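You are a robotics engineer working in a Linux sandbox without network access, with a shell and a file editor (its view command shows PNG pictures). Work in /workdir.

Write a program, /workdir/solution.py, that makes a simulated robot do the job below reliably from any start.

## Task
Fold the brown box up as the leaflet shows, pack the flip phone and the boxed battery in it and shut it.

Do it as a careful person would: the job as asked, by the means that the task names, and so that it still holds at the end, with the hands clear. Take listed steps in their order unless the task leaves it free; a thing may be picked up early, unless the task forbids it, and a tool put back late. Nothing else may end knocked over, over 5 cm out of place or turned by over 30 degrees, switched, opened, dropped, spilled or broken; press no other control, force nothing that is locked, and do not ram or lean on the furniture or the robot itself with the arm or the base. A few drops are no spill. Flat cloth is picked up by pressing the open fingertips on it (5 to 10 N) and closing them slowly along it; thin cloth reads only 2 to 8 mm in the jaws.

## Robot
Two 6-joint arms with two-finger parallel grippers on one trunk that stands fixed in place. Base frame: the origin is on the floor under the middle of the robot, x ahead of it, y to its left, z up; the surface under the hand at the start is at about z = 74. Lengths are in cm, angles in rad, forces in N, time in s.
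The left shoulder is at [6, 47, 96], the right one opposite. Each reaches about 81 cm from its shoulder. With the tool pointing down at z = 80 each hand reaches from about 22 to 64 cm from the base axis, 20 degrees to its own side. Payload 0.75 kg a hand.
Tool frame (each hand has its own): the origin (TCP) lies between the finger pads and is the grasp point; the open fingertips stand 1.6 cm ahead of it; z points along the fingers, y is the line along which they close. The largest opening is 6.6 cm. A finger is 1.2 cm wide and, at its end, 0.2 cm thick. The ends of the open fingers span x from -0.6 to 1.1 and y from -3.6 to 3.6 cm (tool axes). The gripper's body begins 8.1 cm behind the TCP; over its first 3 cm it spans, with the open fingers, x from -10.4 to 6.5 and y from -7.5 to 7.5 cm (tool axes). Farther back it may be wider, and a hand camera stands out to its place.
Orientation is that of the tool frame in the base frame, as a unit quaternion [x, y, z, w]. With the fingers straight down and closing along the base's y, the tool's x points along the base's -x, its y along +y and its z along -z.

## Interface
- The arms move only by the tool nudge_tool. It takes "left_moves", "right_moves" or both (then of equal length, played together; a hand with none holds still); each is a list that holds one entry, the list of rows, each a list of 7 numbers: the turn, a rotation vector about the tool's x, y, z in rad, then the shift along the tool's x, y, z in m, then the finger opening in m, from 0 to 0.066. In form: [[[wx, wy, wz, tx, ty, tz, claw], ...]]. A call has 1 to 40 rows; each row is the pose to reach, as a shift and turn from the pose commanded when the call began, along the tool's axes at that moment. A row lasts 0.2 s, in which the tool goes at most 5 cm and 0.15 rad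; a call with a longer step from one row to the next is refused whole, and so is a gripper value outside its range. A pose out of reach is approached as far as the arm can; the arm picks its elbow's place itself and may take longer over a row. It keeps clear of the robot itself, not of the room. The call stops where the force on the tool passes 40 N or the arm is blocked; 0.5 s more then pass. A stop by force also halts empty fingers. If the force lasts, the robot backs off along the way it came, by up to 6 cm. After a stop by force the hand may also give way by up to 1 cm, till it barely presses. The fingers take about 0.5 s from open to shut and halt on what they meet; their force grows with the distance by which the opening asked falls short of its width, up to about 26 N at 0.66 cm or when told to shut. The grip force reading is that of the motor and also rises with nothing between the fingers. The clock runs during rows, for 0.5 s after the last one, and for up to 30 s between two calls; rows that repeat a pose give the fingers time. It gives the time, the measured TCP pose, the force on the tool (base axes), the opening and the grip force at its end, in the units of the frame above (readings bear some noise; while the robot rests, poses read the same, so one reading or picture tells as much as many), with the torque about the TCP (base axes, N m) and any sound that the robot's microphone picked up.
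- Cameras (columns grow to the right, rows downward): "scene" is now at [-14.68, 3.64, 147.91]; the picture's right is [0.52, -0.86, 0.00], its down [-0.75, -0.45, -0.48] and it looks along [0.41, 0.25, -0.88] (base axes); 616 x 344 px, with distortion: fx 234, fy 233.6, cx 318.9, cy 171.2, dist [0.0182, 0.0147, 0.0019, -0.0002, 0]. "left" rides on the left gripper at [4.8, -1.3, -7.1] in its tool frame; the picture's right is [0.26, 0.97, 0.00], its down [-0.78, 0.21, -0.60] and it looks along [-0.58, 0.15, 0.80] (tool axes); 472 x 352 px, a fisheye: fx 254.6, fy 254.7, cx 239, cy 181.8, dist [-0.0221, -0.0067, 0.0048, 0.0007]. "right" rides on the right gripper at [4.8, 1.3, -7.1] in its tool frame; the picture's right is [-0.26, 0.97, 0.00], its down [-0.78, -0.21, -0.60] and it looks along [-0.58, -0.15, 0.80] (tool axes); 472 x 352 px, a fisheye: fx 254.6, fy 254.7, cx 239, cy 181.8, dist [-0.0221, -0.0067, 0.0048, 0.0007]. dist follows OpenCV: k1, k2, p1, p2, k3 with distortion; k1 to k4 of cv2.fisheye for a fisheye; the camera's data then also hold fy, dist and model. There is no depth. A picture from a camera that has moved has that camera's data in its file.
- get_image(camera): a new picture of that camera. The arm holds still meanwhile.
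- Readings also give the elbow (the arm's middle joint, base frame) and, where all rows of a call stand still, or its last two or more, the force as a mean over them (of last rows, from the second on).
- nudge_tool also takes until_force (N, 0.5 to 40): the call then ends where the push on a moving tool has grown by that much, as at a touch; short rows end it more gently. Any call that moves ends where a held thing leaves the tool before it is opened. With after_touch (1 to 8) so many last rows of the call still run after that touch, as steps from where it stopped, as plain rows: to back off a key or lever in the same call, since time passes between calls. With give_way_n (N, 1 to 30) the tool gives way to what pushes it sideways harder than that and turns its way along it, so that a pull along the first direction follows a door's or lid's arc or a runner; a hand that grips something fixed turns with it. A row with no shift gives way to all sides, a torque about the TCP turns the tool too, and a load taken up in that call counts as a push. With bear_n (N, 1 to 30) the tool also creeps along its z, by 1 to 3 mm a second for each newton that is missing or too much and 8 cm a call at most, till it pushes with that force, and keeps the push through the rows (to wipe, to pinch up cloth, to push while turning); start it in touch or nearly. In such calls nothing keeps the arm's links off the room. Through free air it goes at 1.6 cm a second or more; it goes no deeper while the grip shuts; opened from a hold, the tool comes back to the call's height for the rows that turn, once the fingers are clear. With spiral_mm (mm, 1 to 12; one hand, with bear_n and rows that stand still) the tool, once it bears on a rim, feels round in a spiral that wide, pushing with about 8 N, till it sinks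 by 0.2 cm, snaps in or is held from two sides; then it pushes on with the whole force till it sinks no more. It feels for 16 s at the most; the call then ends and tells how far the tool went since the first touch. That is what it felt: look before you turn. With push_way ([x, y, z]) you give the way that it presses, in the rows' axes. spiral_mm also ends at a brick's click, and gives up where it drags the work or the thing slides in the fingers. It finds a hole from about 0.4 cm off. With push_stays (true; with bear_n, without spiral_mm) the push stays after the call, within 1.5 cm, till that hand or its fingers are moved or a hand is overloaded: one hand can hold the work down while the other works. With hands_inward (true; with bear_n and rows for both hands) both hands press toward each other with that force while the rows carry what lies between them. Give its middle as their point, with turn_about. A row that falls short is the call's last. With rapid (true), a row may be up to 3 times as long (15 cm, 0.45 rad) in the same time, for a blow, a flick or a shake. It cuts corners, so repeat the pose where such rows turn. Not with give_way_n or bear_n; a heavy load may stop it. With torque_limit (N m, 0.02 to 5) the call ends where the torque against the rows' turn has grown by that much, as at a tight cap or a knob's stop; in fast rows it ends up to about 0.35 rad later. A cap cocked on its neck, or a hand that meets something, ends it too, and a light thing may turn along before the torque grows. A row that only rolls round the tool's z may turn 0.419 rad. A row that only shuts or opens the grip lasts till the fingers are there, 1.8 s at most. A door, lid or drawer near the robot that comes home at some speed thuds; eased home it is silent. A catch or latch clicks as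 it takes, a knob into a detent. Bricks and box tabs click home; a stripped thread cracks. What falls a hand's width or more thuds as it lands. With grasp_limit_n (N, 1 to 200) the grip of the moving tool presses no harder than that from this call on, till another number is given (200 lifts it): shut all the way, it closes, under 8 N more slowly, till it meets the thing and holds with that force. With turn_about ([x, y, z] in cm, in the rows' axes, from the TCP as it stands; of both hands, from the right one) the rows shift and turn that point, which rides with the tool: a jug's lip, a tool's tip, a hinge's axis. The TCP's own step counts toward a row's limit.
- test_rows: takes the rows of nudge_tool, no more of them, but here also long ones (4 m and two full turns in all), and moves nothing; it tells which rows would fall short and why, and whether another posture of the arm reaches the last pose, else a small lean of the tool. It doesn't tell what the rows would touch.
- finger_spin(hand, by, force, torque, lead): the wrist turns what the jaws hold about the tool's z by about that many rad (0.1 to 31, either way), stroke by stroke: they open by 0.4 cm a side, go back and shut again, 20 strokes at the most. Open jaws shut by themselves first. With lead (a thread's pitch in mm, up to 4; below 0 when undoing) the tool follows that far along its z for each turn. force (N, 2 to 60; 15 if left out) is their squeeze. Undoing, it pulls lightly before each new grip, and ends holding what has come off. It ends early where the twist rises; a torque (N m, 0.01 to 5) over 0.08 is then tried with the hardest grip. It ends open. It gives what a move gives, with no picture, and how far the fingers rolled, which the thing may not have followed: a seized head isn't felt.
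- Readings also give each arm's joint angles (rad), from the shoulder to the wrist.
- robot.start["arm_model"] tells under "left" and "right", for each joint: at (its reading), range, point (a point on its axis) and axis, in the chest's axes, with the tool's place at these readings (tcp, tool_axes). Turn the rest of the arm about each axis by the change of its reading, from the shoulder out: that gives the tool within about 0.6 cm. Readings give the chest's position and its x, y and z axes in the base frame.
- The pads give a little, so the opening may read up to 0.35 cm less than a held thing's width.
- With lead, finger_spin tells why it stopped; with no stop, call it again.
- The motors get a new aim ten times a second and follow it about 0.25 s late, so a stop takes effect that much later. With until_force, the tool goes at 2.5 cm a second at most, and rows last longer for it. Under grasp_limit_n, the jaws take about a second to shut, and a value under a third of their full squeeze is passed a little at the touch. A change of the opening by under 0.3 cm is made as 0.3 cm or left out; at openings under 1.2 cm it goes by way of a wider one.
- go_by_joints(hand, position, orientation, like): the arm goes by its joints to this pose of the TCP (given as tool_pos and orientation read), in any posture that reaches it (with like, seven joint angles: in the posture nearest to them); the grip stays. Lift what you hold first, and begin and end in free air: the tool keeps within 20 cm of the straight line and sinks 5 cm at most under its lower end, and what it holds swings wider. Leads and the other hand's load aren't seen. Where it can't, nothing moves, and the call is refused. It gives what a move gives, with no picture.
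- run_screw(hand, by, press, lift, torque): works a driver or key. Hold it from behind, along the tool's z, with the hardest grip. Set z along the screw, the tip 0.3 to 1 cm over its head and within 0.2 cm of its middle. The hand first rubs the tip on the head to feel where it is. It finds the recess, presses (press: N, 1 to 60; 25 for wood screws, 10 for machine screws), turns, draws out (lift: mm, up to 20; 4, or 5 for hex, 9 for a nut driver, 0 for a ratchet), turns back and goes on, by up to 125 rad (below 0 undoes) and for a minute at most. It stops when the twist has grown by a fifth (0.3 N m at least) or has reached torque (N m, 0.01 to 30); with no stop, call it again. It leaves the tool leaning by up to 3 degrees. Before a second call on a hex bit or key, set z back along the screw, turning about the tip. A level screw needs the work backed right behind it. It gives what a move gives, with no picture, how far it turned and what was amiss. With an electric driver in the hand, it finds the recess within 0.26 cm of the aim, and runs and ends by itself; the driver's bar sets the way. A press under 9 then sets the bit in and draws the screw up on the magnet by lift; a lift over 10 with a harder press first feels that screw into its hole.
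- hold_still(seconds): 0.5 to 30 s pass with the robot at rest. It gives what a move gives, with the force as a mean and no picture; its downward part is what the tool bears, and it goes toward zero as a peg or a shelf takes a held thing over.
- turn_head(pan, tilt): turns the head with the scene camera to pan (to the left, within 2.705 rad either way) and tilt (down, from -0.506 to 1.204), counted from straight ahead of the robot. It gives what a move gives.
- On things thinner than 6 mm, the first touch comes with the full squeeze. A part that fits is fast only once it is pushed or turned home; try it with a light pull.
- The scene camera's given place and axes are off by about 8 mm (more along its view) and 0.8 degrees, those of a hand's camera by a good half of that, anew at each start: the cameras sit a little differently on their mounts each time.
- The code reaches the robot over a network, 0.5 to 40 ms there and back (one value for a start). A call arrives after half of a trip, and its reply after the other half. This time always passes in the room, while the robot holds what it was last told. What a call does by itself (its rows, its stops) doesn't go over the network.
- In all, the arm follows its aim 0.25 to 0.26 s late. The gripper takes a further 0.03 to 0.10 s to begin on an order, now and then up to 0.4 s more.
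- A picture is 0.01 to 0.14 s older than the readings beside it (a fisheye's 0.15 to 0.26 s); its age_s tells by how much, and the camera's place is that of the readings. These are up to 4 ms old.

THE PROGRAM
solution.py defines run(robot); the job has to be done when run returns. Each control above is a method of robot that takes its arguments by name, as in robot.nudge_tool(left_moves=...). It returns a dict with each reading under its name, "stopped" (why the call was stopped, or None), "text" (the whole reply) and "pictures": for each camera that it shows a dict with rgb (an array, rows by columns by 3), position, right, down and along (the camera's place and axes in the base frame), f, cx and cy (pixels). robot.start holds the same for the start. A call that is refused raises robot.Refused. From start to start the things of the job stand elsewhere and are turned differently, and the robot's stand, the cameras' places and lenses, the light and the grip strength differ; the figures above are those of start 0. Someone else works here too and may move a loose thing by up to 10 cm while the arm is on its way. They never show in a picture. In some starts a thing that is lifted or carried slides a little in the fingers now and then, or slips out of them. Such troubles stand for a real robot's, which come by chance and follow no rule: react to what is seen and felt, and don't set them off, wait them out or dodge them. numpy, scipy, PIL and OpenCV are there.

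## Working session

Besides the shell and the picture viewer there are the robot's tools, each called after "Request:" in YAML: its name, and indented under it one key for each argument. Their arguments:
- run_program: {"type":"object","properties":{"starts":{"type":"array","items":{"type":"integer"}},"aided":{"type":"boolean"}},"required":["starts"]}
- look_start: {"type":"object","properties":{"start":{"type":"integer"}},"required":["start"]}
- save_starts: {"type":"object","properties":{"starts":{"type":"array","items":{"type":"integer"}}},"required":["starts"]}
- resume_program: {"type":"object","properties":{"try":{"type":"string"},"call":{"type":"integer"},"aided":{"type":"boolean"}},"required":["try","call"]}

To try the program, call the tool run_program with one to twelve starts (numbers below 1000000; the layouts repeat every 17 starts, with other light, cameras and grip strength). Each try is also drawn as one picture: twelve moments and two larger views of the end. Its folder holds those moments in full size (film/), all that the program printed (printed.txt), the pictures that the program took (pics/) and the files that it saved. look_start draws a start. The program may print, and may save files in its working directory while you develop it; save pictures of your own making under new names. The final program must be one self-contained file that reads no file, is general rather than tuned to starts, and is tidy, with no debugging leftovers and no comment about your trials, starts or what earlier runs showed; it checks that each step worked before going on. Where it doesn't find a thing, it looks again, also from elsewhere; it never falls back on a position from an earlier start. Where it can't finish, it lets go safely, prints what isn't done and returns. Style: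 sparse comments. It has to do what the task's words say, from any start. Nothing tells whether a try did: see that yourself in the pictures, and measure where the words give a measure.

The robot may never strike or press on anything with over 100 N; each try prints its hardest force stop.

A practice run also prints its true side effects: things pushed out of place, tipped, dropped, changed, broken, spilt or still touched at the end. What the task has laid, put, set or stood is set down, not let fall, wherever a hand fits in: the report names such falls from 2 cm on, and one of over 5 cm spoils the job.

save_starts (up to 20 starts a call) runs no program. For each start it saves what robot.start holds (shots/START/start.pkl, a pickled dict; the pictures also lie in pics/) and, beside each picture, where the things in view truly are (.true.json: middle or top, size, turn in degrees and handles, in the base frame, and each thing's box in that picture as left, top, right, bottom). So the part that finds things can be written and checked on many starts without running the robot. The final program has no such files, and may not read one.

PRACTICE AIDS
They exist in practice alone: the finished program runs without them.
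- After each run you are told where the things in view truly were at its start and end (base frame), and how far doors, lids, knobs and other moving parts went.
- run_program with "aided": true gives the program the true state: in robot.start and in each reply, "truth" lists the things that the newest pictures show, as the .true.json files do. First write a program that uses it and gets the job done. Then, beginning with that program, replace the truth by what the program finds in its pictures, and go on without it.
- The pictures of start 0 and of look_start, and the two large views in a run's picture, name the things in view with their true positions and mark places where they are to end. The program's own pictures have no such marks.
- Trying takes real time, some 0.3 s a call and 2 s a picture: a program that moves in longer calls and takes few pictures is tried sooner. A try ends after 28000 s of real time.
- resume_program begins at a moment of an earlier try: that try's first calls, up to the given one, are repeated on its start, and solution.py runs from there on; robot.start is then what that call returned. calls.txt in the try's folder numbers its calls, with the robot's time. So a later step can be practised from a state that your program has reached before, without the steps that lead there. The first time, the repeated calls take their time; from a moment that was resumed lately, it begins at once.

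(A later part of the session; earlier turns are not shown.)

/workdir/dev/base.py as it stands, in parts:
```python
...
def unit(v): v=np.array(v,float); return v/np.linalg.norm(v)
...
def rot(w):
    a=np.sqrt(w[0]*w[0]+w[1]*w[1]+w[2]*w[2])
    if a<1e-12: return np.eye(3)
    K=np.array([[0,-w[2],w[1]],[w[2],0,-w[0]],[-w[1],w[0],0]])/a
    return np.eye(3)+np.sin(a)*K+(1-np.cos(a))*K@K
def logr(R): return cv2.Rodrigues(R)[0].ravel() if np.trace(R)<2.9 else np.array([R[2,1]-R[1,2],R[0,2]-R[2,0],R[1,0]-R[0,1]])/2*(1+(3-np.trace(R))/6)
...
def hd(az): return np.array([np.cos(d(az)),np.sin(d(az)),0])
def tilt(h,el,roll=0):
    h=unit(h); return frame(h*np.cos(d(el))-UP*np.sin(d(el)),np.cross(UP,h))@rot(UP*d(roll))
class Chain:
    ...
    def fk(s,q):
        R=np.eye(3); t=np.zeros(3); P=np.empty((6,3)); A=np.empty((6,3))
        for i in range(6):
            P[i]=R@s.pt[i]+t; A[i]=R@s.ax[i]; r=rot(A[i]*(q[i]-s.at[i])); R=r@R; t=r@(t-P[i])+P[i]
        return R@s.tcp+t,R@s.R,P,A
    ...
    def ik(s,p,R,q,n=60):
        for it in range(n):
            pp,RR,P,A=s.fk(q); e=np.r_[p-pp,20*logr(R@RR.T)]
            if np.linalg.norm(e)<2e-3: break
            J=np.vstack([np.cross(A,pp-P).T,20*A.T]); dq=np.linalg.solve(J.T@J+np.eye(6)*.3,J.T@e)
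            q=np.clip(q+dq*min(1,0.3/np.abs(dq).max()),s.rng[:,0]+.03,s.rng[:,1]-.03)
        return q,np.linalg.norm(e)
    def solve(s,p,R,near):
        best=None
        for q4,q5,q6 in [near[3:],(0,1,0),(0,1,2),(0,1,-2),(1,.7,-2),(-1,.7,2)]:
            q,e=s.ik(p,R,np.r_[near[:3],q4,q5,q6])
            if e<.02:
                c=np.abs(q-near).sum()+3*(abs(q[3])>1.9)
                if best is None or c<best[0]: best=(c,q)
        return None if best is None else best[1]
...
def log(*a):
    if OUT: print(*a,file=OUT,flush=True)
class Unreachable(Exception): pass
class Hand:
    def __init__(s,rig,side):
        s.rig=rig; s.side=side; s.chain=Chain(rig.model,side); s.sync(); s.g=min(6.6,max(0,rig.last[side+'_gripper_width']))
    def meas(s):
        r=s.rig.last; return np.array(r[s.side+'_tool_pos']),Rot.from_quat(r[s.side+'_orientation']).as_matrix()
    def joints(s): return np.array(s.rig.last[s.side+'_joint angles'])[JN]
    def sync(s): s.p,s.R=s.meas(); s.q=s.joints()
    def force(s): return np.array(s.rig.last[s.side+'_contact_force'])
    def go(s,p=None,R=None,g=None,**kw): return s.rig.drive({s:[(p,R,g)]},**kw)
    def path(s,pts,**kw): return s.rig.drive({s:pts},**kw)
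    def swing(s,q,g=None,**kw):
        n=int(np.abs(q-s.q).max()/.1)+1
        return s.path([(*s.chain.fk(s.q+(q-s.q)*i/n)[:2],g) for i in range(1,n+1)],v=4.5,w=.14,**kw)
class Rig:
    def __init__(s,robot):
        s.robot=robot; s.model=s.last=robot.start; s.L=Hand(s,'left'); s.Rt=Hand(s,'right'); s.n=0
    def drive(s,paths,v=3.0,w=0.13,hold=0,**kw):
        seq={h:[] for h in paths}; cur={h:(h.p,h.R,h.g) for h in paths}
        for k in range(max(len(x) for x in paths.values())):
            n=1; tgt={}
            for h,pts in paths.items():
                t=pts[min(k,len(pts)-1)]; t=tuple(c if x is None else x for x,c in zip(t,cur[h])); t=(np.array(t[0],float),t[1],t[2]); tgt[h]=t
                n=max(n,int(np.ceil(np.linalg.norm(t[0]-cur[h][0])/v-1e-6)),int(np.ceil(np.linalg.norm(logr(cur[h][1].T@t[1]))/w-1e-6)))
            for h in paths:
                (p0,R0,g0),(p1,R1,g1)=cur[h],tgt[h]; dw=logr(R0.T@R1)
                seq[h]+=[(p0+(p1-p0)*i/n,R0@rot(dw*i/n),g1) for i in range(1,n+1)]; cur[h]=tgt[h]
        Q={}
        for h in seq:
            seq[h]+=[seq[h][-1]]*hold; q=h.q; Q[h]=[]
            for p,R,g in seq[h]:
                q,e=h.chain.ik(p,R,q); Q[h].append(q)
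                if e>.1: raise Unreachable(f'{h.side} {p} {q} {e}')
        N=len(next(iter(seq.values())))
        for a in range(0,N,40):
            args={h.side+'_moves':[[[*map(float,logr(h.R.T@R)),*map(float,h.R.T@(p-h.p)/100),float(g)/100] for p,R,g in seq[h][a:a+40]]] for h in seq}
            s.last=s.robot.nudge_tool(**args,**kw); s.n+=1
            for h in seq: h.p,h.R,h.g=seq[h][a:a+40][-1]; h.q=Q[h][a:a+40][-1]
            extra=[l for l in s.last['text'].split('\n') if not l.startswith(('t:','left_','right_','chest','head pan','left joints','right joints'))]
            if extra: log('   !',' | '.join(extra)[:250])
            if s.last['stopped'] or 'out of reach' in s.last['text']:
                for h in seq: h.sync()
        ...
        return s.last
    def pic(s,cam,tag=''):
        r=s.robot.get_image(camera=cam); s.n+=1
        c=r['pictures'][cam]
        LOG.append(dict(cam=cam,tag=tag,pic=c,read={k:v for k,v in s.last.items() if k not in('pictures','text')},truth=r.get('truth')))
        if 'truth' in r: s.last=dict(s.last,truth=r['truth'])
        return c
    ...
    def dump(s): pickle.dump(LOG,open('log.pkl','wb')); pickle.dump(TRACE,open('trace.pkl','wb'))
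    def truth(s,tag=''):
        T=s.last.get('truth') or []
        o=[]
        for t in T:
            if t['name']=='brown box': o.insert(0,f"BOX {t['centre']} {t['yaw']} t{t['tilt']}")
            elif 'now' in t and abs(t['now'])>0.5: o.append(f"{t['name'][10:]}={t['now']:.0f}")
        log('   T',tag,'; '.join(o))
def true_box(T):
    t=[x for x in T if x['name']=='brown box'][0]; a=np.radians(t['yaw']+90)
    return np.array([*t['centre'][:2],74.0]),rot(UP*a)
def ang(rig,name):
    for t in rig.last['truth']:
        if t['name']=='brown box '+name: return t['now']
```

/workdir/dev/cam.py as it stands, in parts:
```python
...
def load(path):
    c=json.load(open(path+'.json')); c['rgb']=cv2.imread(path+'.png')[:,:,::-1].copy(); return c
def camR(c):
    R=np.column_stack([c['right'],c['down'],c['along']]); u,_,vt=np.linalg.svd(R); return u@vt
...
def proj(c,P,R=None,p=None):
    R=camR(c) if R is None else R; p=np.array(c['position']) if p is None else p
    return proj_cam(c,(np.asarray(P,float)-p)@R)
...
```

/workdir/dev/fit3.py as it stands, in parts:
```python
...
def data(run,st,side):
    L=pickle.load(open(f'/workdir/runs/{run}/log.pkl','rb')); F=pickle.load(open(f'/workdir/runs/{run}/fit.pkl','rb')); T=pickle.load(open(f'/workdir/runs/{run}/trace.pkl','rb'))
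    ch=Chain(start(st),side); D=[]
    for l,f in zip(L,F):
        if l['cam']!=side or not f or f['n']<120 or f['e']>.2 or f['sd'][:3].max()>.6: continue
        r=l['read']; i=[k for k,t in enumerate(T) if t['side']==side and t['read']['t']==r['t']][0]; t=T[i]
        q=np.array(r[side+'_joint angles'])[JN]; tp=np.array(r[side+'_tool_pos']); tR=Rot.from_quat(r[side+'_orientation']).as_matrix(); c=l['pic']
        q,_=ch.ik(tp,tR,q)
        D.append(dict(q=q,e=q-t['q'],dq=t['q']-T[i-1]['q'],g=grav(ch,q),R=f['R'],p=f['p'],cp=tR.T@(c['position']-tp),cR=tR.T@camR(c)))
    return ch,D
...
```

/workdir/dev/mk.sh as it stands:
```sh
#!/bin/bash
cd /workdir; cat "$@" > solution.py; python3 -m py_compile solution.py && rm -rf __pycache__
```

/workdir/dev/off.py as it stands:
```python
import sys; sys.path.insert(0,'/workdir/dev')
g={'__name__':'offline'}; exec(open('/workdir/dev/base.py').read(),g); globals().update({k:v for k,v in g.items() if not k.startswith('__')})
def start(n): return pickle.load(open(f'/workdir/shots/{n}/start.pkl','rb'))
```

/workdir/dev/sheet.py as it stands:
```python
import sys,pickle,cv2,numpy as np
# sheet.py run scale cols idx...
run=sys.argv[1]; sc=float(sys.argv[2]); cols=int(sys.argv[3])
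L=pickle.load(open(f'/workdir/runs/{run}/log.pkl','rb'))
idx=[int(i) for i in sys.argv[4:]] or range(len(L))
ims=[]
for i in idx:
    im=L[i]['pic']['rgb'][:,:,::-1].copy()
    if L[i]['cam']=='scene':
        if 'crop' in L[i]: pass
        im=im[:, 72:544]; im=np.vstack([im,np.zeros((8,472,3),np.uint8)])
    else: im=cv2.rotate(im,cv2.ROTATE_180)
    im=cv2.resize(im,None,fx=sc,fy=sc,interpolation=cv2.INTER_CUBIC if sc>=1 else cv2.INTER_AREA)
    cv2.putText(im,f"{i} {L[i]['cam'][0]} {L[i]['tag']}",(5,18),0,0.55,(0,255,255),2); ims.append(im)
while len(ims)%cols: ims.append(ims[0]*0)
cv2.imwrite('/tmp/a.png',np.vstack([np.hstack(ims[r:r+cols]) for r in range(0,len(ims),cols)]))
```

View /tmp/a.png

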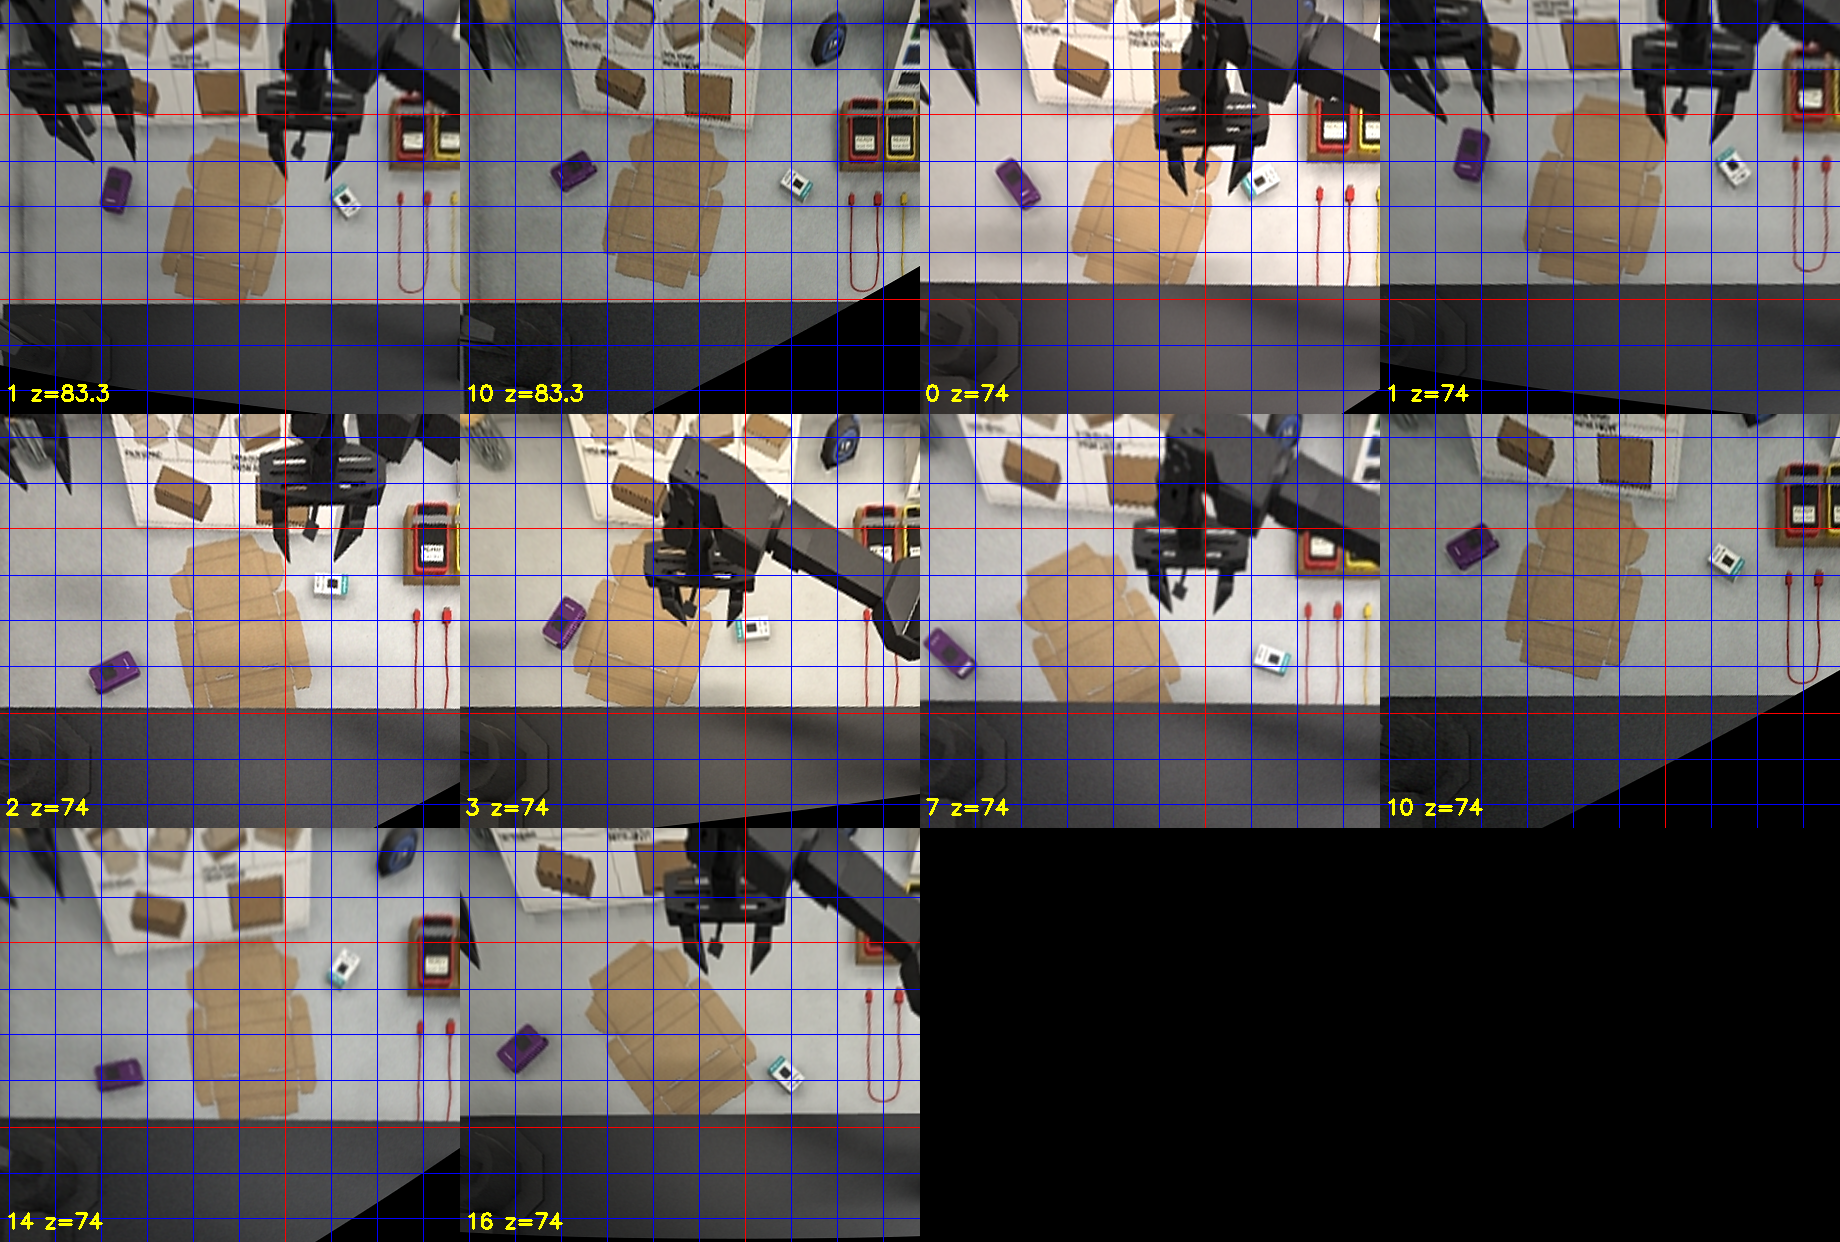

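```bash
cd /workdir
cd dev; cat > g3.py <<'E'
from off import *
from cam import *
L=pickle.load(open('/workdir/runs/007_start2/log.pkl','rb')); ims=[]
for i in [7,9,11,13,15,17]:
    l=L[i]; im=cv2.rotate(l['pic']['rgb'][:,:,::-1],cv2.ROTATE_180)[110:290,110:370]
    print(l['tag'],l['read'][l['cam']+'_gripper_width'])
    ims.append(cv2.resize((255*(im/255.)**.6).astype(np.uint8),None,fx=2.4,fy=2.4,interpolation=cv2.INTER_CUBIC))
cv2.imwrite('/tmp/a.png',np.vstack([np.hstack(ims[:3]),np.hstack(ims[3:])]))
E
python3 g3.py
```

```text
6.6 6.56
3.5 3.47
1.3 1.26
6.6 6.6
3.5 3.5
1.3 1.29
```

View /tmp/a.png

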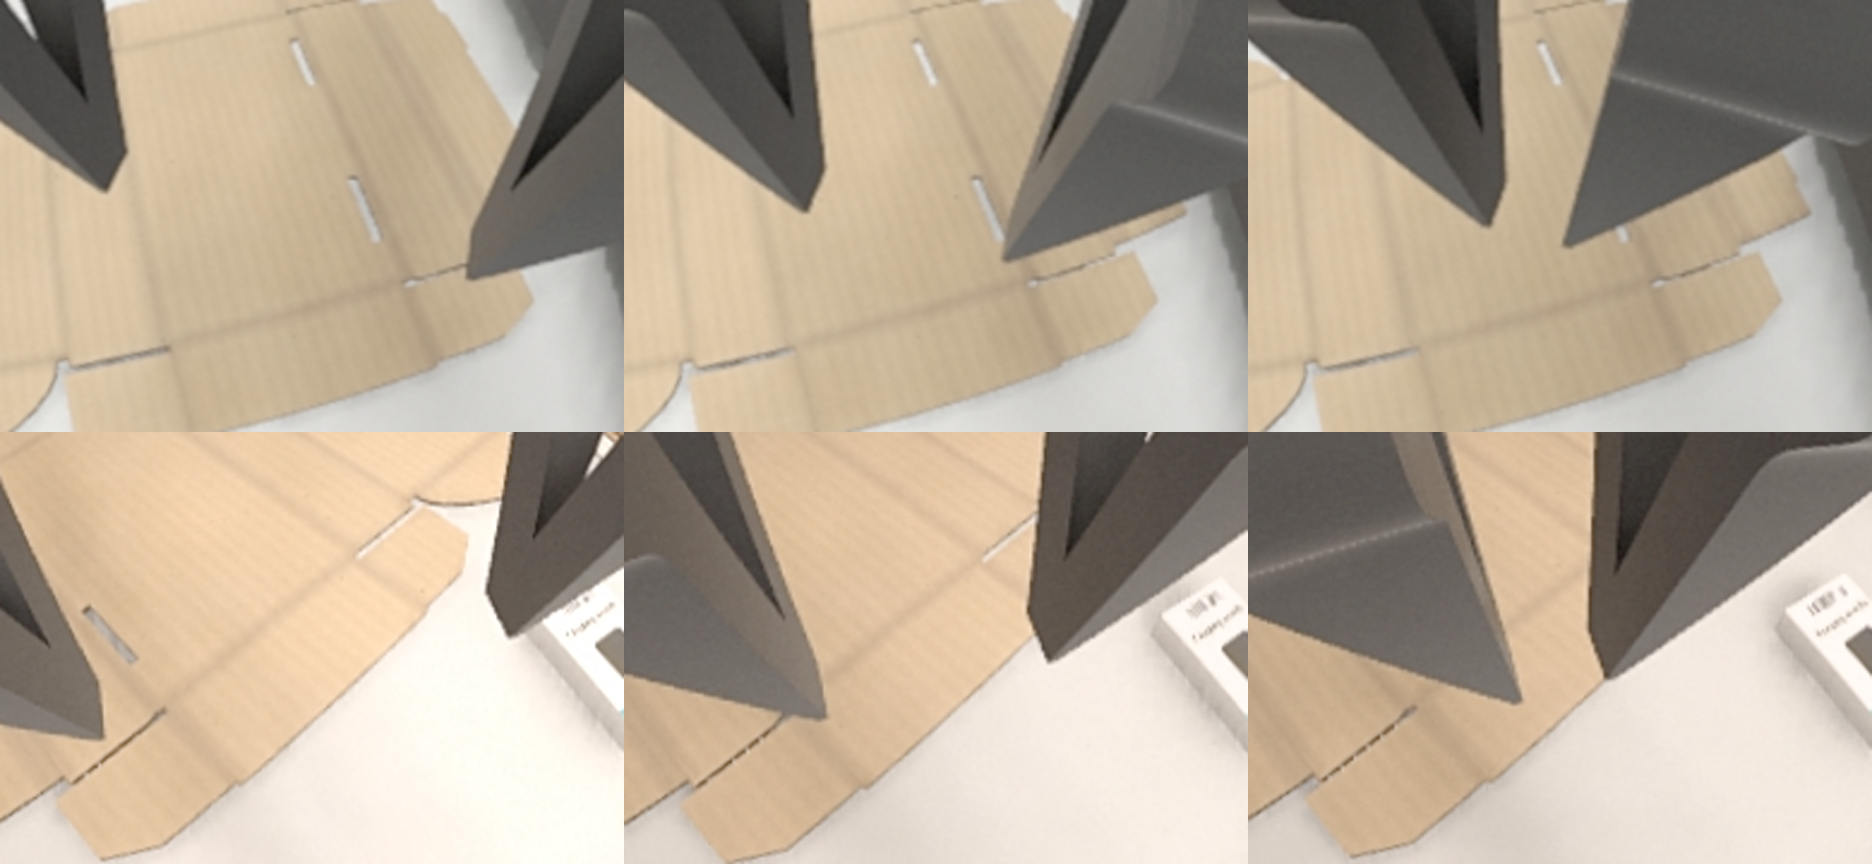

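```bash
cd /workdir/dev; cat > g4.py <<'E'
from off import *
from cam import *
from scipy.optimize import least_squares
from scipy.ndimage import map_coordinates, gaussian_filter
def edges(g,P):
    xa,xb,yo,sa,so,sb,si=P; X=[];T=[]
    for s in (1,-1):
        for a,b,n,sg in [((xa,yo,1.6),(xa+sa*4,yo+so*4,-2.4),16,1),((xa,0,1.6),(xb,0,1.6),5,-1),((xb,0,1.6),(xb-sb*4,si*4,-2.4),16,-1)]:
            a=np.array(a)*[1,s,1]+[0,s*g/2,0]; b=np.array(b)*[1,s,1]+[0,s*g/2,0]; t=(np.arange(n)+1)/(n+1)
            X.append(a+t[:,None]*(b-a)); T.append(np.tile(unit(b-a)*sg*s,(n,1)))
    return np.vstack(X),np.vstack(T)
def camp(v,x): return v['cR']@rot(d(x[3:])),v['cp']+x[:3]
def match(v,im,g,x,P,rng):
    X,T=edges(g,P); R,p=camp(v,x); a=proj(v['c'],X,R,p); t=proj(v['c'],X+.02*T,R,p)-a; n=np.column_stack([t[:,1],-t[:,0]]); n/=np.linalg.norm(n,axis=1)[:,None]; n*=SG
    s=np.arange(-rng,rng+.01,.25); Q=a[:,None]+s[None,:,None]*n[:,None]; f=lambda Q: map_coordinates(im,[Q[...,1],Q[...,0]],order=1,mode='nearest')
    G=f(Q+.6*n[:,None])-f(Q-.6*n[:,None]); k=G.argmax(1); i=np.arange(len(k)); ok=(G[i,k]>14)&(k>0)&(k<len(s)-1)
    w=np.clip(G-.6*G[i,k][:,None],0,None)*(np.abs(s[None]-s[k][:,None])<1.6); return ok,a+((w*s).sum(1)/(w.sum(1)+1e-9))[:,None]*n,n
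def res(v,g,x,P,m):
    X,_=edges(g,P); return ((proj(v['c'],X,*camp(v,x))-m[1])*m[2]).sum(1)[m[0]]
def view(c,r,side):
    tp=np.array(r[side+'_tool_pos']); tR=Rot.from_quat(r[side+'_orientation']).as_matrix()
    return dict(c=c,cp=tR.T@(c['position']-tp),cR=tR.T@camR(c),ims=[(gaussian_filter(c['rgb'].mean(2),.6),6.6)],x=np.zeros(6),side=side)
V=[view(start(s)['pictures'][side],start(s),side) for s in range(17) for side in('left','right')]
for l in pickle.load(open('/workdir/runs/007_start2/log.pkl','rb'))[7:19]:
    if float(l['tag'])>3: V[4+(l['cam']=='right')]['ims'].append((gaussian_filter(l['pic']['rgb'].mean(2),.6),float(l['tag'])))
P=np.array([1.1,-.1,.15,.3,.4,.37,.07])
best=None
for SG in (1,-1):
    m=match(V[4],*V[4]['ims'][0],np.array([.76,-.22,-.5,0,0,0]),P,8); print(SG,m[0].sum())
    if best is None or m[0].sum()>best[0]: best=(m[0].sum(),SG)
SG=best[1]
def fit(v,rngs):
    for rng in rngs:
        M=[match(v,im,g,v['x'],P,rng) for im,g in v['ims']]
        v['x']=least_squares(lambda x:np.concatenate([res(v,g,x,P,m) for (im,g),m in zip(v['ims'],M)]+[x[:3]*.3,x[3:]*3]),v['x'],loss='soft_l1',f_scale=max(.3,rng/8)).x
    r=np.concatenate([res(v,g,v['x'],P,m) for (im,g),m in zip(v['ims'],M)]); v['e']=np.median(np.abs(r)); v['n']=len(r); v['M']=M
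for v in V: fit(v,[35,25,15,8,4])
for it in range(5):
    G=[v for v in V if v['n']>50 and v['e']<1.5]
    def f(y):
        xs=y[7:].reshape(-1,6)
        return np.concatenate([res(v,g,x,y[:7],m) for v,x in zip(G,xs) for (im,g),m in zip(v['ims'],v['M'])]+[xs[:,:3].ravel()*.5,xs[:,3:].ravel()*1])
    y=least_squares(f,np.r_[P,np.concatenate([v['x'] for v in G])],loss='soft_l1',f_scale=.5,max_nfev=6).x; P=y[:7]
    for v,x in zip(G,y[7:].reshape(-1,6)): v['x']=x
    for v in V: fit(v,[6,3])
    print(P.round(3),len(G))
for k,v in enumerate(V): print(k//2,v['side'],v['n'],round(v['e'],2),v['x'])
print(np.mean([v['x'] for v in G],0), V[0]['cp'],V[0]['cR'].round(4).tolist(),V[1]['cp'],V[1]['cR'].round(4).tolist())
E
time python3 g4.py
```

```text
1 52
-1 2
[ 1.11 -0.45  0.2   0.29  0.41  0.25  0.13] 33
[ 1.1  -0.36  0.2   0.29  0.42  0.28  0.11] 32
[ 0.89 -0.27  0.39  0.27  0.45  0.34  0.12] 33
[ 0.78 -0.24  0.24  0.25  0.43  0.32  0.1 ] 33
[ 0.81 -0.17  0.21  0.23  0.41  0.33  0.09] 34
0 left 74 0.07 [ 0.15  0.05  0.88 -1.16  0.01 -0.18]
0 right 74 0.08 [ 0.04  0.08 -0.41 -0.9   0.37  0.42]
1 left 74 0.09 [ 0.21 -0.39  0.42 -0.64  0.12  0.05]
1 right 72 0.09 [-0.01 -0.3   0.41 -0.9   0.07  0.52]
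2 left 286 0.12 [ 0.91 -0.31 -0.53 -0.96  0.09 -0.32]
2 right 296 0.1 [-0.03  0.02  0.42 -0.67  0.76  0.58]
3 left 74 0.08 [-0.34 -0.09  0.64 -1.05 -0.17 -0.1 ]
3 right 74 0.11 [ 0.34  0.29  0.32 -1.28  0.25  0.07]
4 left 74 0.1 [ 0.03  0.01  0.47 -1.22 -0.03 -0.61]
4 right 73 0.11 [ 0.36  0.38  0.4  -1.22  0.06  0.26]
5 left 74 0.12 [ 0.13  0.55 -0.08 -0.96  0.03  0.65]
5 right 71 0.1 [ 0.23  0.3  -0.08 -0.52  0.13  0.52]
6 left 73 0.08 [-0.6   0.02  0.21 -1.3   0.03  0.12]
6 right 72 0.1 [ 0.94 -0.17  0.07 -0.97  0.17 -0.02]
7 left 74 0.09 [ 0.57 -0.25 -0.05 -0.8   0.11  0.05]
7 right 73 0.1 [ 0.8   0.29  0.04 -1.27  0.35  0.33]
8 left 72 0.11 [ 0.31 -0.17 -0.4  -0.89 -0.07 -0.27]
8 right 73 0.1 [ 0.61  0.08  0.21 -1.17  0.03 -0.21]
9 left 74 0.09 [-0.01  0.   -0.16 -1.2  -0.52 -0.14]
9 right 73 0.11 [ 0.6   0.3  -0.34 -0.67  0.28  0.63]
10 left 74 0.1 [ 0.21 -0.13  0.23 -0.93 -0.09 -0.11]
10 right 64 0.08 [-0.47 -0.04  0.46 -1.64  0.07 -0.  ]
11 left 74 0.07 [-0.15 -0.3   0.26 -0.87 -0.15 -0.11]
11 right 71 0.11 [ 0.19 -0.1   0.29 -1.17  0.14  0.1 ]
12 left 74 0.1 [ 0.73 -0.35 -0.04 -0.67 -0.02  0.08]
12 right 71 0.1 [ 0.03 -0.11  0.2  -1.   -0.03  0.19]
13 left 73 0.09 [ 0.53 -0.18  0.17 -0.84 -0.46 -0.4 ]
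13 right 50 0.13 [ 0.02  0.27  0.03 -1.15  0.16 -0.05]
14 left 74 0.08 [-0.02  0.29 -0.09 -1.21 -0.04 -0.87]
14 right 58 0.11 [ 0.33 -0.37 -0.31 -0.74  0.06  0.3 ]
15 left 74 0.08 [ 0.03 -0.44  0.21 -0.78 -0.14  0.11]
15 right 74 0.08 [ 0.67 -0.04 -0.42 -0.95  0.11  0.69]
16 left 73 0.1 [ 0.05  0.09  0.75 -1.28 -0.    0.06]
16 right 74 0.11 [ 0.38 -0.28 -0.87 -1.45 -0.13  0.59]
[ 0.23 -0.03  0.1  -1.01  0.05  0.09] [ 4.85 -1.32 -7.1 ] [[0.2578, -0.7746, -0.5775], [0.9662, 0.2086, 0.1514], [0.0032, -0.597, 0.8022]] [ 4.8   1.22 -7.12] [[-0.2538, -0.7764, -0.5769], [0.9673, -0.2026, -0.1529], [0.0018, -0.5968, 0.8024]]
real	0m28.194s
user	0m30.903s
sys	0m0.244s
```

```bash
cd /workdir/dev; python3 - <<'E'
s=open('g4.py').read()
s=s.replace("xa,xb,yo,sa,so,sb,si=P;","xa,xb,yo,sa,so,sb,si,zb,yb=P;").replace("((xa,0,1.6),(xb,0,1.6),5,-1),((xb,0,1.6),(xb-sb*4,si*4,-2.4),16,-1)","((xa,yb,1.6),(xb,yb,zb),5,-1),((xb,yb,zb),(xb-sb*4,si*4,-2.4),16,-1)")
s=s.replace("P=np.array([1.1,-.1,.15,.3,.4,.37,.07])","P=np.array([.8,-.2,.15,.24,.4,.34,.08,1.6,0])").replace("y[7:]","y[9:]").replace("y[:7]","y[:9]").replace("range(5):\n    G","range(3):\n    G")
s=s.replace("loss='soft_l1',f_scale=.5,max_nfev=6","loss='soft_l1',f_scale=.5,x_scale='jac',max_nfev=25").replace("xs[:,3:].ravel()*1]","xs[:,3:].ravel()*1,xs.mean(0)*30]")
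s=s.replace("for k,v in enumerate(V): print","for k,v in enumerate(V):\n  if k//2 in(0,2,6): print").replace("x[:3]*.3,x[3:]*3]","x[:3]*.3,x[3:]*1]")
open('g4.py','w').write(s)
E
time python3 g4.py
```

```text
1 74
-1 5
[ 0.73 -0.23  0.24  0.21  0.41  0.35  0.1   1.6  -0.01] 34
[ 0.74 -0.23  0.23  0.21  0.41  0.35  0.09  1.6  -0.01] 34
[ 0.74 -0.23  0.23  0.21  0.41  0.35  0.09  1.6  -0.01] 34
0 left 74 0.07 [-0.07  0.06  0.81 -0.11  0.23  0.02]
0 right 74 0.07 [-0.19  0.04 -0.49  0.13  0.37  0.27]
2 left 284 0.1 [ 0.67 -0.32 -0.61  0.05  0.38 -0.1 ]
2 right 295 0.08 [-0.26  0.01  0.35  0.39  0.55  0.38]
6 left 73 0.08 [-0.84  0.01  0.15 -0.23  0.32  0.32]
6 right 72 0.07 [ 0.73 -0.22 -0.01 -0.03  0.23 -0.19]
[ 0.   -0.04  0.03  0.    0.11  0.09] [ 4.85 -1.32 -7.1 ] [[0.2578, -0.7746, -0.5775], [0.9662, 0.2086, 0.1514], [0.0032, -0.597, 0.8022]] [ 4.8   1.22 -7.12] [[-0.2538, -0.7764, -0.5769], [0.9673, -0.2026, -0.1529], [0.0018, -0.5968, 0.8024]]
real	0m45.996s
user	0m52.250s
sys	0m0.163s
```

```bash
cd /workdir
python3 - <<'E'
s=open('dev/base.py').read()
a=s.index('class Hand:'); b=s.index("    def pic(s,cam")
s=s[:a]+'''class Hand:
    """Poses are true poses; bias is what the command lies beyond them, in joint space."""
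    def __init__(s,rig,side):
        s.rig=rig; s.side=side; s.chain=Chain(rig.model,side); s.off=np.zeros(6); s.sync(); s.g=min(6.6,max(0,rig.last[side+'_gripper_width']))
    def read(s):
        r=s.rig.last; return np.array(r[s.side+'_tool_pos']),Rot.from_quat(r[s.side+'_orientation']).as_matrix()
    def joints(s): return s.chain.ik(*s.read(),np.array(s.rig.last[s.side+'_joint angles'])[JN],3)[0]+s.off
    def meas(s): return s.chain.fk(s.joints())[:2]
    def at(s,tip): p,R=s.meas(); return p+R@tip
    def sync(s): s.cmd=s.read(); s.q=s.joints(); s.p,s.R=s.meas(); s.bias=np.zeros(6)
    def set_off(s,off): s.q=s.q-s.off+off; s.off=off; s.p,s.R=s.chain.fk(s.q)[:2]
    def force(s): return np.array(s.rig.last[s.side+'_contact_force'])
    def go(s,p=None,R=None,g=None,**kw): return s.rig.drive({s:[(p,R,g)]},**kw)
    def path(s,pts,**kw): return s.rig.drive({s:pts},**kw)
    def swing(s,q,g=None,**kw):
        n=int(np.abs(q-s.q).max()/.1)+1; s.bias*=0
        return s.path([(*s.chain.fk(s.q+(q-s.q)*i/n)[:2],g) for i in range(1,n+1)],v=4.0,w=.135,**kw)
    def settle(s,n=3,tol=.12):
        for i in range(n):
            p,R=s.meas()
            if np.linalg.norm(p-s.p)<tol: break
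            s.bias=np.clip(s.bias+s.q-s.joints(),-.04,.04); s.go()
class Rig:
    def __init__(s,robot,model=None):
        s.robot=robot; s.last=robot.start; s.model=model or robot.start; s.L=Hand(s,'left'); s.Rt=Hand(s,'right'); s.n=0
    def drive(s,paths,v=3.0,w=0.12,hold=0,**kw):
        seq={h:[] for h in paths}; cur={h:(h.p,h.R,h.g) for h in paths}
        for k in range(max(len(x) for x in paths.values())):
            n=1; tgt={}
            for h,pts in paths.items():
                t=pts[min(k,len(pts)-1)]; t=tuple(c if x is None else x for x,c in zip(t,cur[h])); t=(np.array(t[0],float),t[1],t[2]); tgt[h]=t
                n=max(n,int(np.ceil(np.linalg.norm(t[0]-cur[h][0])/v-1e-6)),int(np.ceil(np.linalg.norm(logr(cur[h][1].T@t[1]))/w-1e-6)))
            for h in paths:
                (p0,R0,g0),(p1,R1,g1)=cur[h],tgt[h]; dw=logr(R0.T@R1)
                seq[h]+=[(p0+(p1-p0)*i/n,R0@rot(dw*i/n),g1) for i in range(1,n+1)]; cur[h]=tgt[h]
        rows=[]; qs={h:h.q for h in seq}; prev={h:h.cmd for h in seq}
        for i in range(len(next(iter(seq.values())))):
            row={}; n=1
            for h in seq:
                p,R,g=seq[h][i]; qs[h],e=h.chain.ik(p,R,qs[h])
                if e>.15: raise Unreachable(f'{h.side} {p} {qs[h]} {e}')
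                c=h.chain.fk(qs[h]-h.off+h.bias)[:2]; row[h]=(c,(p,R,g),qs[h])
                n=max(n,int(np.linalg.norm(c[0]-prev[h][0])/4.9)+1,int(np.linalg.norm(logr(prev[h][1].T@c[1]))/.147)+1)
            for k in range(1,n+1):
                rows.append({h:((prev[h][0]+(r[0][0]-prev[h][0])*k/n,prev[h][1]@rot(logr(prev[h][1].T@r[0][1])*k/n)),r[1],r[2]) for h,r in row.items()})
            prev={h:row[h][0] for h in seq}
        rows+=[rows[-1]]*hold
        for a in range(0,len(rows),40):
            part=rows[a:a+40]
            args={h.side+'_moves':[[[*map(float,logr(h.cmd[1].T@r[h][0][1])),*map(float,h.cmd[1].T@(r[h][0][0]-h.cmd[0])/100),float(r[h][1][2])/100] for r in part]] for h in seq}
            s.last=s.robot.nudge_tool(**args,**kw); s.n+=1
            for h in seq: h.cmd,(h.p,h.R,h.g),h.q=part[-1][h]
            extra=[l for l in s.last['text'].split('\\n') if not l.startswith(('t:','left_','right_','chest','head pan','left joints','right joints'))]
            if extra: log('   !',' | '.join(extra)[:250])
            if s.last['stopped'] or 'out of reach' in s.last['text']:
                for h in seq: h.sync()
                break
        for h in seq:
            m,Rm=h.meas(); t=cur[h]
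            TRACE.append(dict(side=h.side,p=h.p,R=h.R,q=h.q,bias=h.bias.copy(),off=h.off,read={k:v for k,v in s.last.items() if k not in('pictures','text','truth')}))
            log(f'#{s.n}',h.side[0],t[0],'err',m-t[0],np.degrees(logr(Rm@t[1].T)).round(1),'F',h.force(),'g',s.last[h.side+'_gripper_width'],s.last['stopped'] or '')
        return s.last
'''+s[b:]
open('dev/base.py','w').write(s)
import pickle,numpy as np
print({k:v[0].round(2).tolist() for k,v in pickle.load(open('dev/cal2.pkl','rb')).items()})
E
cat > dev/x2.py <<'E'
def setup(robot):
    rig=Rig(robot)
    rig.L.set_off(d(np.array(OFFL))); rig.Rt.set_off(d(np.array(OFFR)))
    return rig,rig.L,rig.Rt
SHUT=np.array([.25,0,1.6])
def finger(R,g=6.6):
    return np.array([.25,(-1 if R[2,1]>0 else 1)*(g/2+.1),1.6])
E
python3 -c "
import pickle
c=pickle.load(open('dev/cal2.pkl','rb')); print('OFFL=',c['left'][0][:6].round(2).tolist()); print('OFFR=',c['right'][0][:6].round(2).tolist())" >> dev/x2.py
cat > dev/e7.py <<'E'
def run(robot):
    rig,L,Rr=setup(robot)
    o,B=true_box(robot.start['truth']); U,V=B[:,0],B[:,1]
    W=lambda u,v,z:o+B@[u,v,z]
    try:
        Rh=tilt(hd(70),65); Rl=tilt(-V,55,-90); tl=finger(Rl)
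        Rr.swing(Rr.chain.solve(W(0,-4,8)-Rh@SHUT,Rh,Rr.q),0); L.swing(L.chain.solve(W(0,16,10)-Rl@tl,Rl,L.q)); log(L.q,Rr.q)
        Rr.go(W(0,-4,1.5)-Rh@SHUT); Rr.go(W(0,-4.5,-1.5)-Rh@SHUT,v=.5)
        rig.pic('left')
        for el,push,sp in [(55,1.5,1.0),(70,1.5,1.0),(70,2.5,1.5),(40,1.5,1.5)]:
            o,B=true_box(rig.last['truth']); Rl=tilt(-V,el,-90); P=lambda v,z:(W(0,v,z)-Rl@tl,Rl,6.6)
            L.bias*=0; L.path([P(14.2,5),P(14.2,1.0)]); L.settle(); log('tip',B.T@(L.at(tl)-o))
            L.path([P(14.2,-.3)],v=.4); log('tip',B.T@(L.at(tl)-o))
            L.path([P(13.45-push,-.1)],v=.5); log('tip',B.T@(L.at(tl)-o)); rig.pic('left',f'{el} {push}'); rig.truth()
            L.path([P(13.45-push,1.5),P(12.8-push,3),P(11.5-push,3.8)],v=sp); rig.truth(); log('tip',B.T@(L.at(tl)-o))
            rig.pic('left'); L.path([P(16,3)]); rig.truth('rest')
            if ang(rig,'left side')>2: break
    finally: rig.dump()
E
dev/mk.sh dev/base.py dev/x2.py dev/e7.py
```

```text
{'left': [0.09, 0.01, -0.48, -0.01, 0.6, -4.5, 0.75, -0.22, -0.45, -0.13, -0.26, 0.17], 'right': [1.39, -0.07, 0.64, -2.46, -2.69, 0.49, -0.17, 0.04, 0.32, -0.69, -0.01, 0.01]}
```

Request:
run_program:
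  starts: [2]
  aided: true

```text
start 2: the program ran to its end; ended at 45 s after 43 calls; force stops 4, the hardest at 46 N; side effects: return box is still touched; picture: runs/008_start2/film.png
truly, at the start (base frame, cm): brown box middle [34.9, 9.5, 74.1], turned -78.0 degrees; flip phone middle [29.2, 36.7, 74.9], turned -63.0 degrees; brown box inside top [35.1, 9.5, 74.3], turned -78.0 degrees; boxed battery middle [47.9, -9.3, 74.8], turned 177.0 degrees; brown box right side middle [37.3, -1.6, 74.1], turned to 0.0 degrees (shut 90.0, open 0.0); brown box right front ear middle [29.5, -3.3, 74.1], turned to -0.0 degrees (shut 90.0, open 0.0); brown box right back ear middle [44.9, 0.1, 74.1], turned to 0.0 degrees (shut 90.0, open 0.0); brown box front wall middle [27.2, 7.8, 74.1], turned to -0.0 degrees (shut 90.0, open 0.0); brown box wall top middle [24.8, 7.3, 74.1], turned to -0.0 degrees (shut 90.0, open 0.0); brown box left lid wing middle [47.7, 22.8, 74.1], turned to 0.0 degrees (shut 90.0, open 0.0); brown box inner wall middle [22.4, 6.7, 74.1], turned to -0.0 degrees (shut 90.0, open 0.0); brown box left back ear middle [40.1, 22.2, 74.1], turned to 0.0 degrees (shut 90.0, open 0.0); brown box back wall middle [42.5, 11.1, 74.1], turned to -0.0 degrees (shut 90.0, open 0.0); brown box right lid wing middle [52.1, 2.7, 74.1], turned to 0.0 degrees (shut 90.0, open 0.0); brown box left side middle [32.5, 20.5, 74.1], turned to 0.0 degrees (shut 90.0, open 0.0); brown box lid middle [49.7, 12.7, 74.1], turned to -0.0 degrees (shut 90.0, open 0.0)
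truly, at the end (base frame, cm): brown box middle [35.5, 7.8, 74.1], turned -75.0 degrees; flip phone middle [29.2, 36.7, 74.9], turned -63.0 degrees; brown box inside top [35.6, 7.8, 74.3], turned -75.0 degrees; boxed battery middle [47.9, -9.3, 74.8], turned 177.0 degrees; brown box left side middle [32.6, 18.7, 74.2], turned to 0.0 degrees (shut 90.0, open 0.0); brown box back wall middle [43.0, 9.8, 74.2], turned to 0.0 degrees (shut 90.0, open 0.0); brown box front wall middle [27.9, 5.8, 74.2], turned to 0.0 degrees (shut 90.0, open 0.0); brown box right side middle [38.4, -3.2, 74.2], turned to 0.0 degrees (shut 90.0, open 0.0); brown box left back ear middle [40.1, 20.7, 74.2], turned to 0.1 degrees (shut 90.0, open 0.0); brown box wall top middle [25.5, 5.1, 74.2], turned to 0.0 degrees (shut 90.0, open 0.0); brown box right back ear middle [45.9, -1.2, 74.2], turned to 0.0 degrees (shut 90.0, open 0.0); brown box right front ear middle [30.6, -5.2, 74.2], turned to 0.1 degrees (shut 90.0, open 0.0); brown box left front ear middle [24.8, 16.7, 74.2], turned to 0.1 degrees (shut 90.0, open 0.0); brown box inner wall middle [23.1, 4.5, 74.2], turned to -0.0 degrees (shut 90.0, open 0.0); brown box lid middle [50.1, 11.6, 74.1], turned to -0.0 degrees (shut 90.0, open 0.0); brown box left lid wing middle [47.7, 21.6, 74.2], turned to 0.0 degrees (shut 90.0, open 0.0)
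truly, parts that move: brown box right side turns from 90 (shut) to 0 (open) degrees: 0 at the start, 0 to 0 on the way, 0 at the end; brown box right front ear turns from 90 (shut) to 0 (open) degrees: -0 at the start, -0 to 0.1 on the way, 0.1 at the end; brown box right back ear turns from 90 (shut) to 0 (open) degrees: 0 at the start, 0 to 0 on the way, 0 at the end; brown box front wall turns from 90 (shut) to 0 (open) degrees: -0 at the start, -0 to -0 on the way, 0 at the end; brown box wall top turns from 90 (shut) to 0 (open) degrees: -0 at the start, -0 to -0 on the way, 0 at the end; brown box left lid wing turns from 90 (shut) to 0 (open) degrees: 0 at the start, 0 to 0 on the way, 0 at the end; brown box inner wall turns from 90 (shut) to 0 (open) degrees: -0 at the start, -0 to -0 on the way, -0 at the end; brown box left back ear turns from 90 (shut) to 0 (open) degrees: 0 at the start, 0 to 0.1 on the way, 0.1 at the end
```

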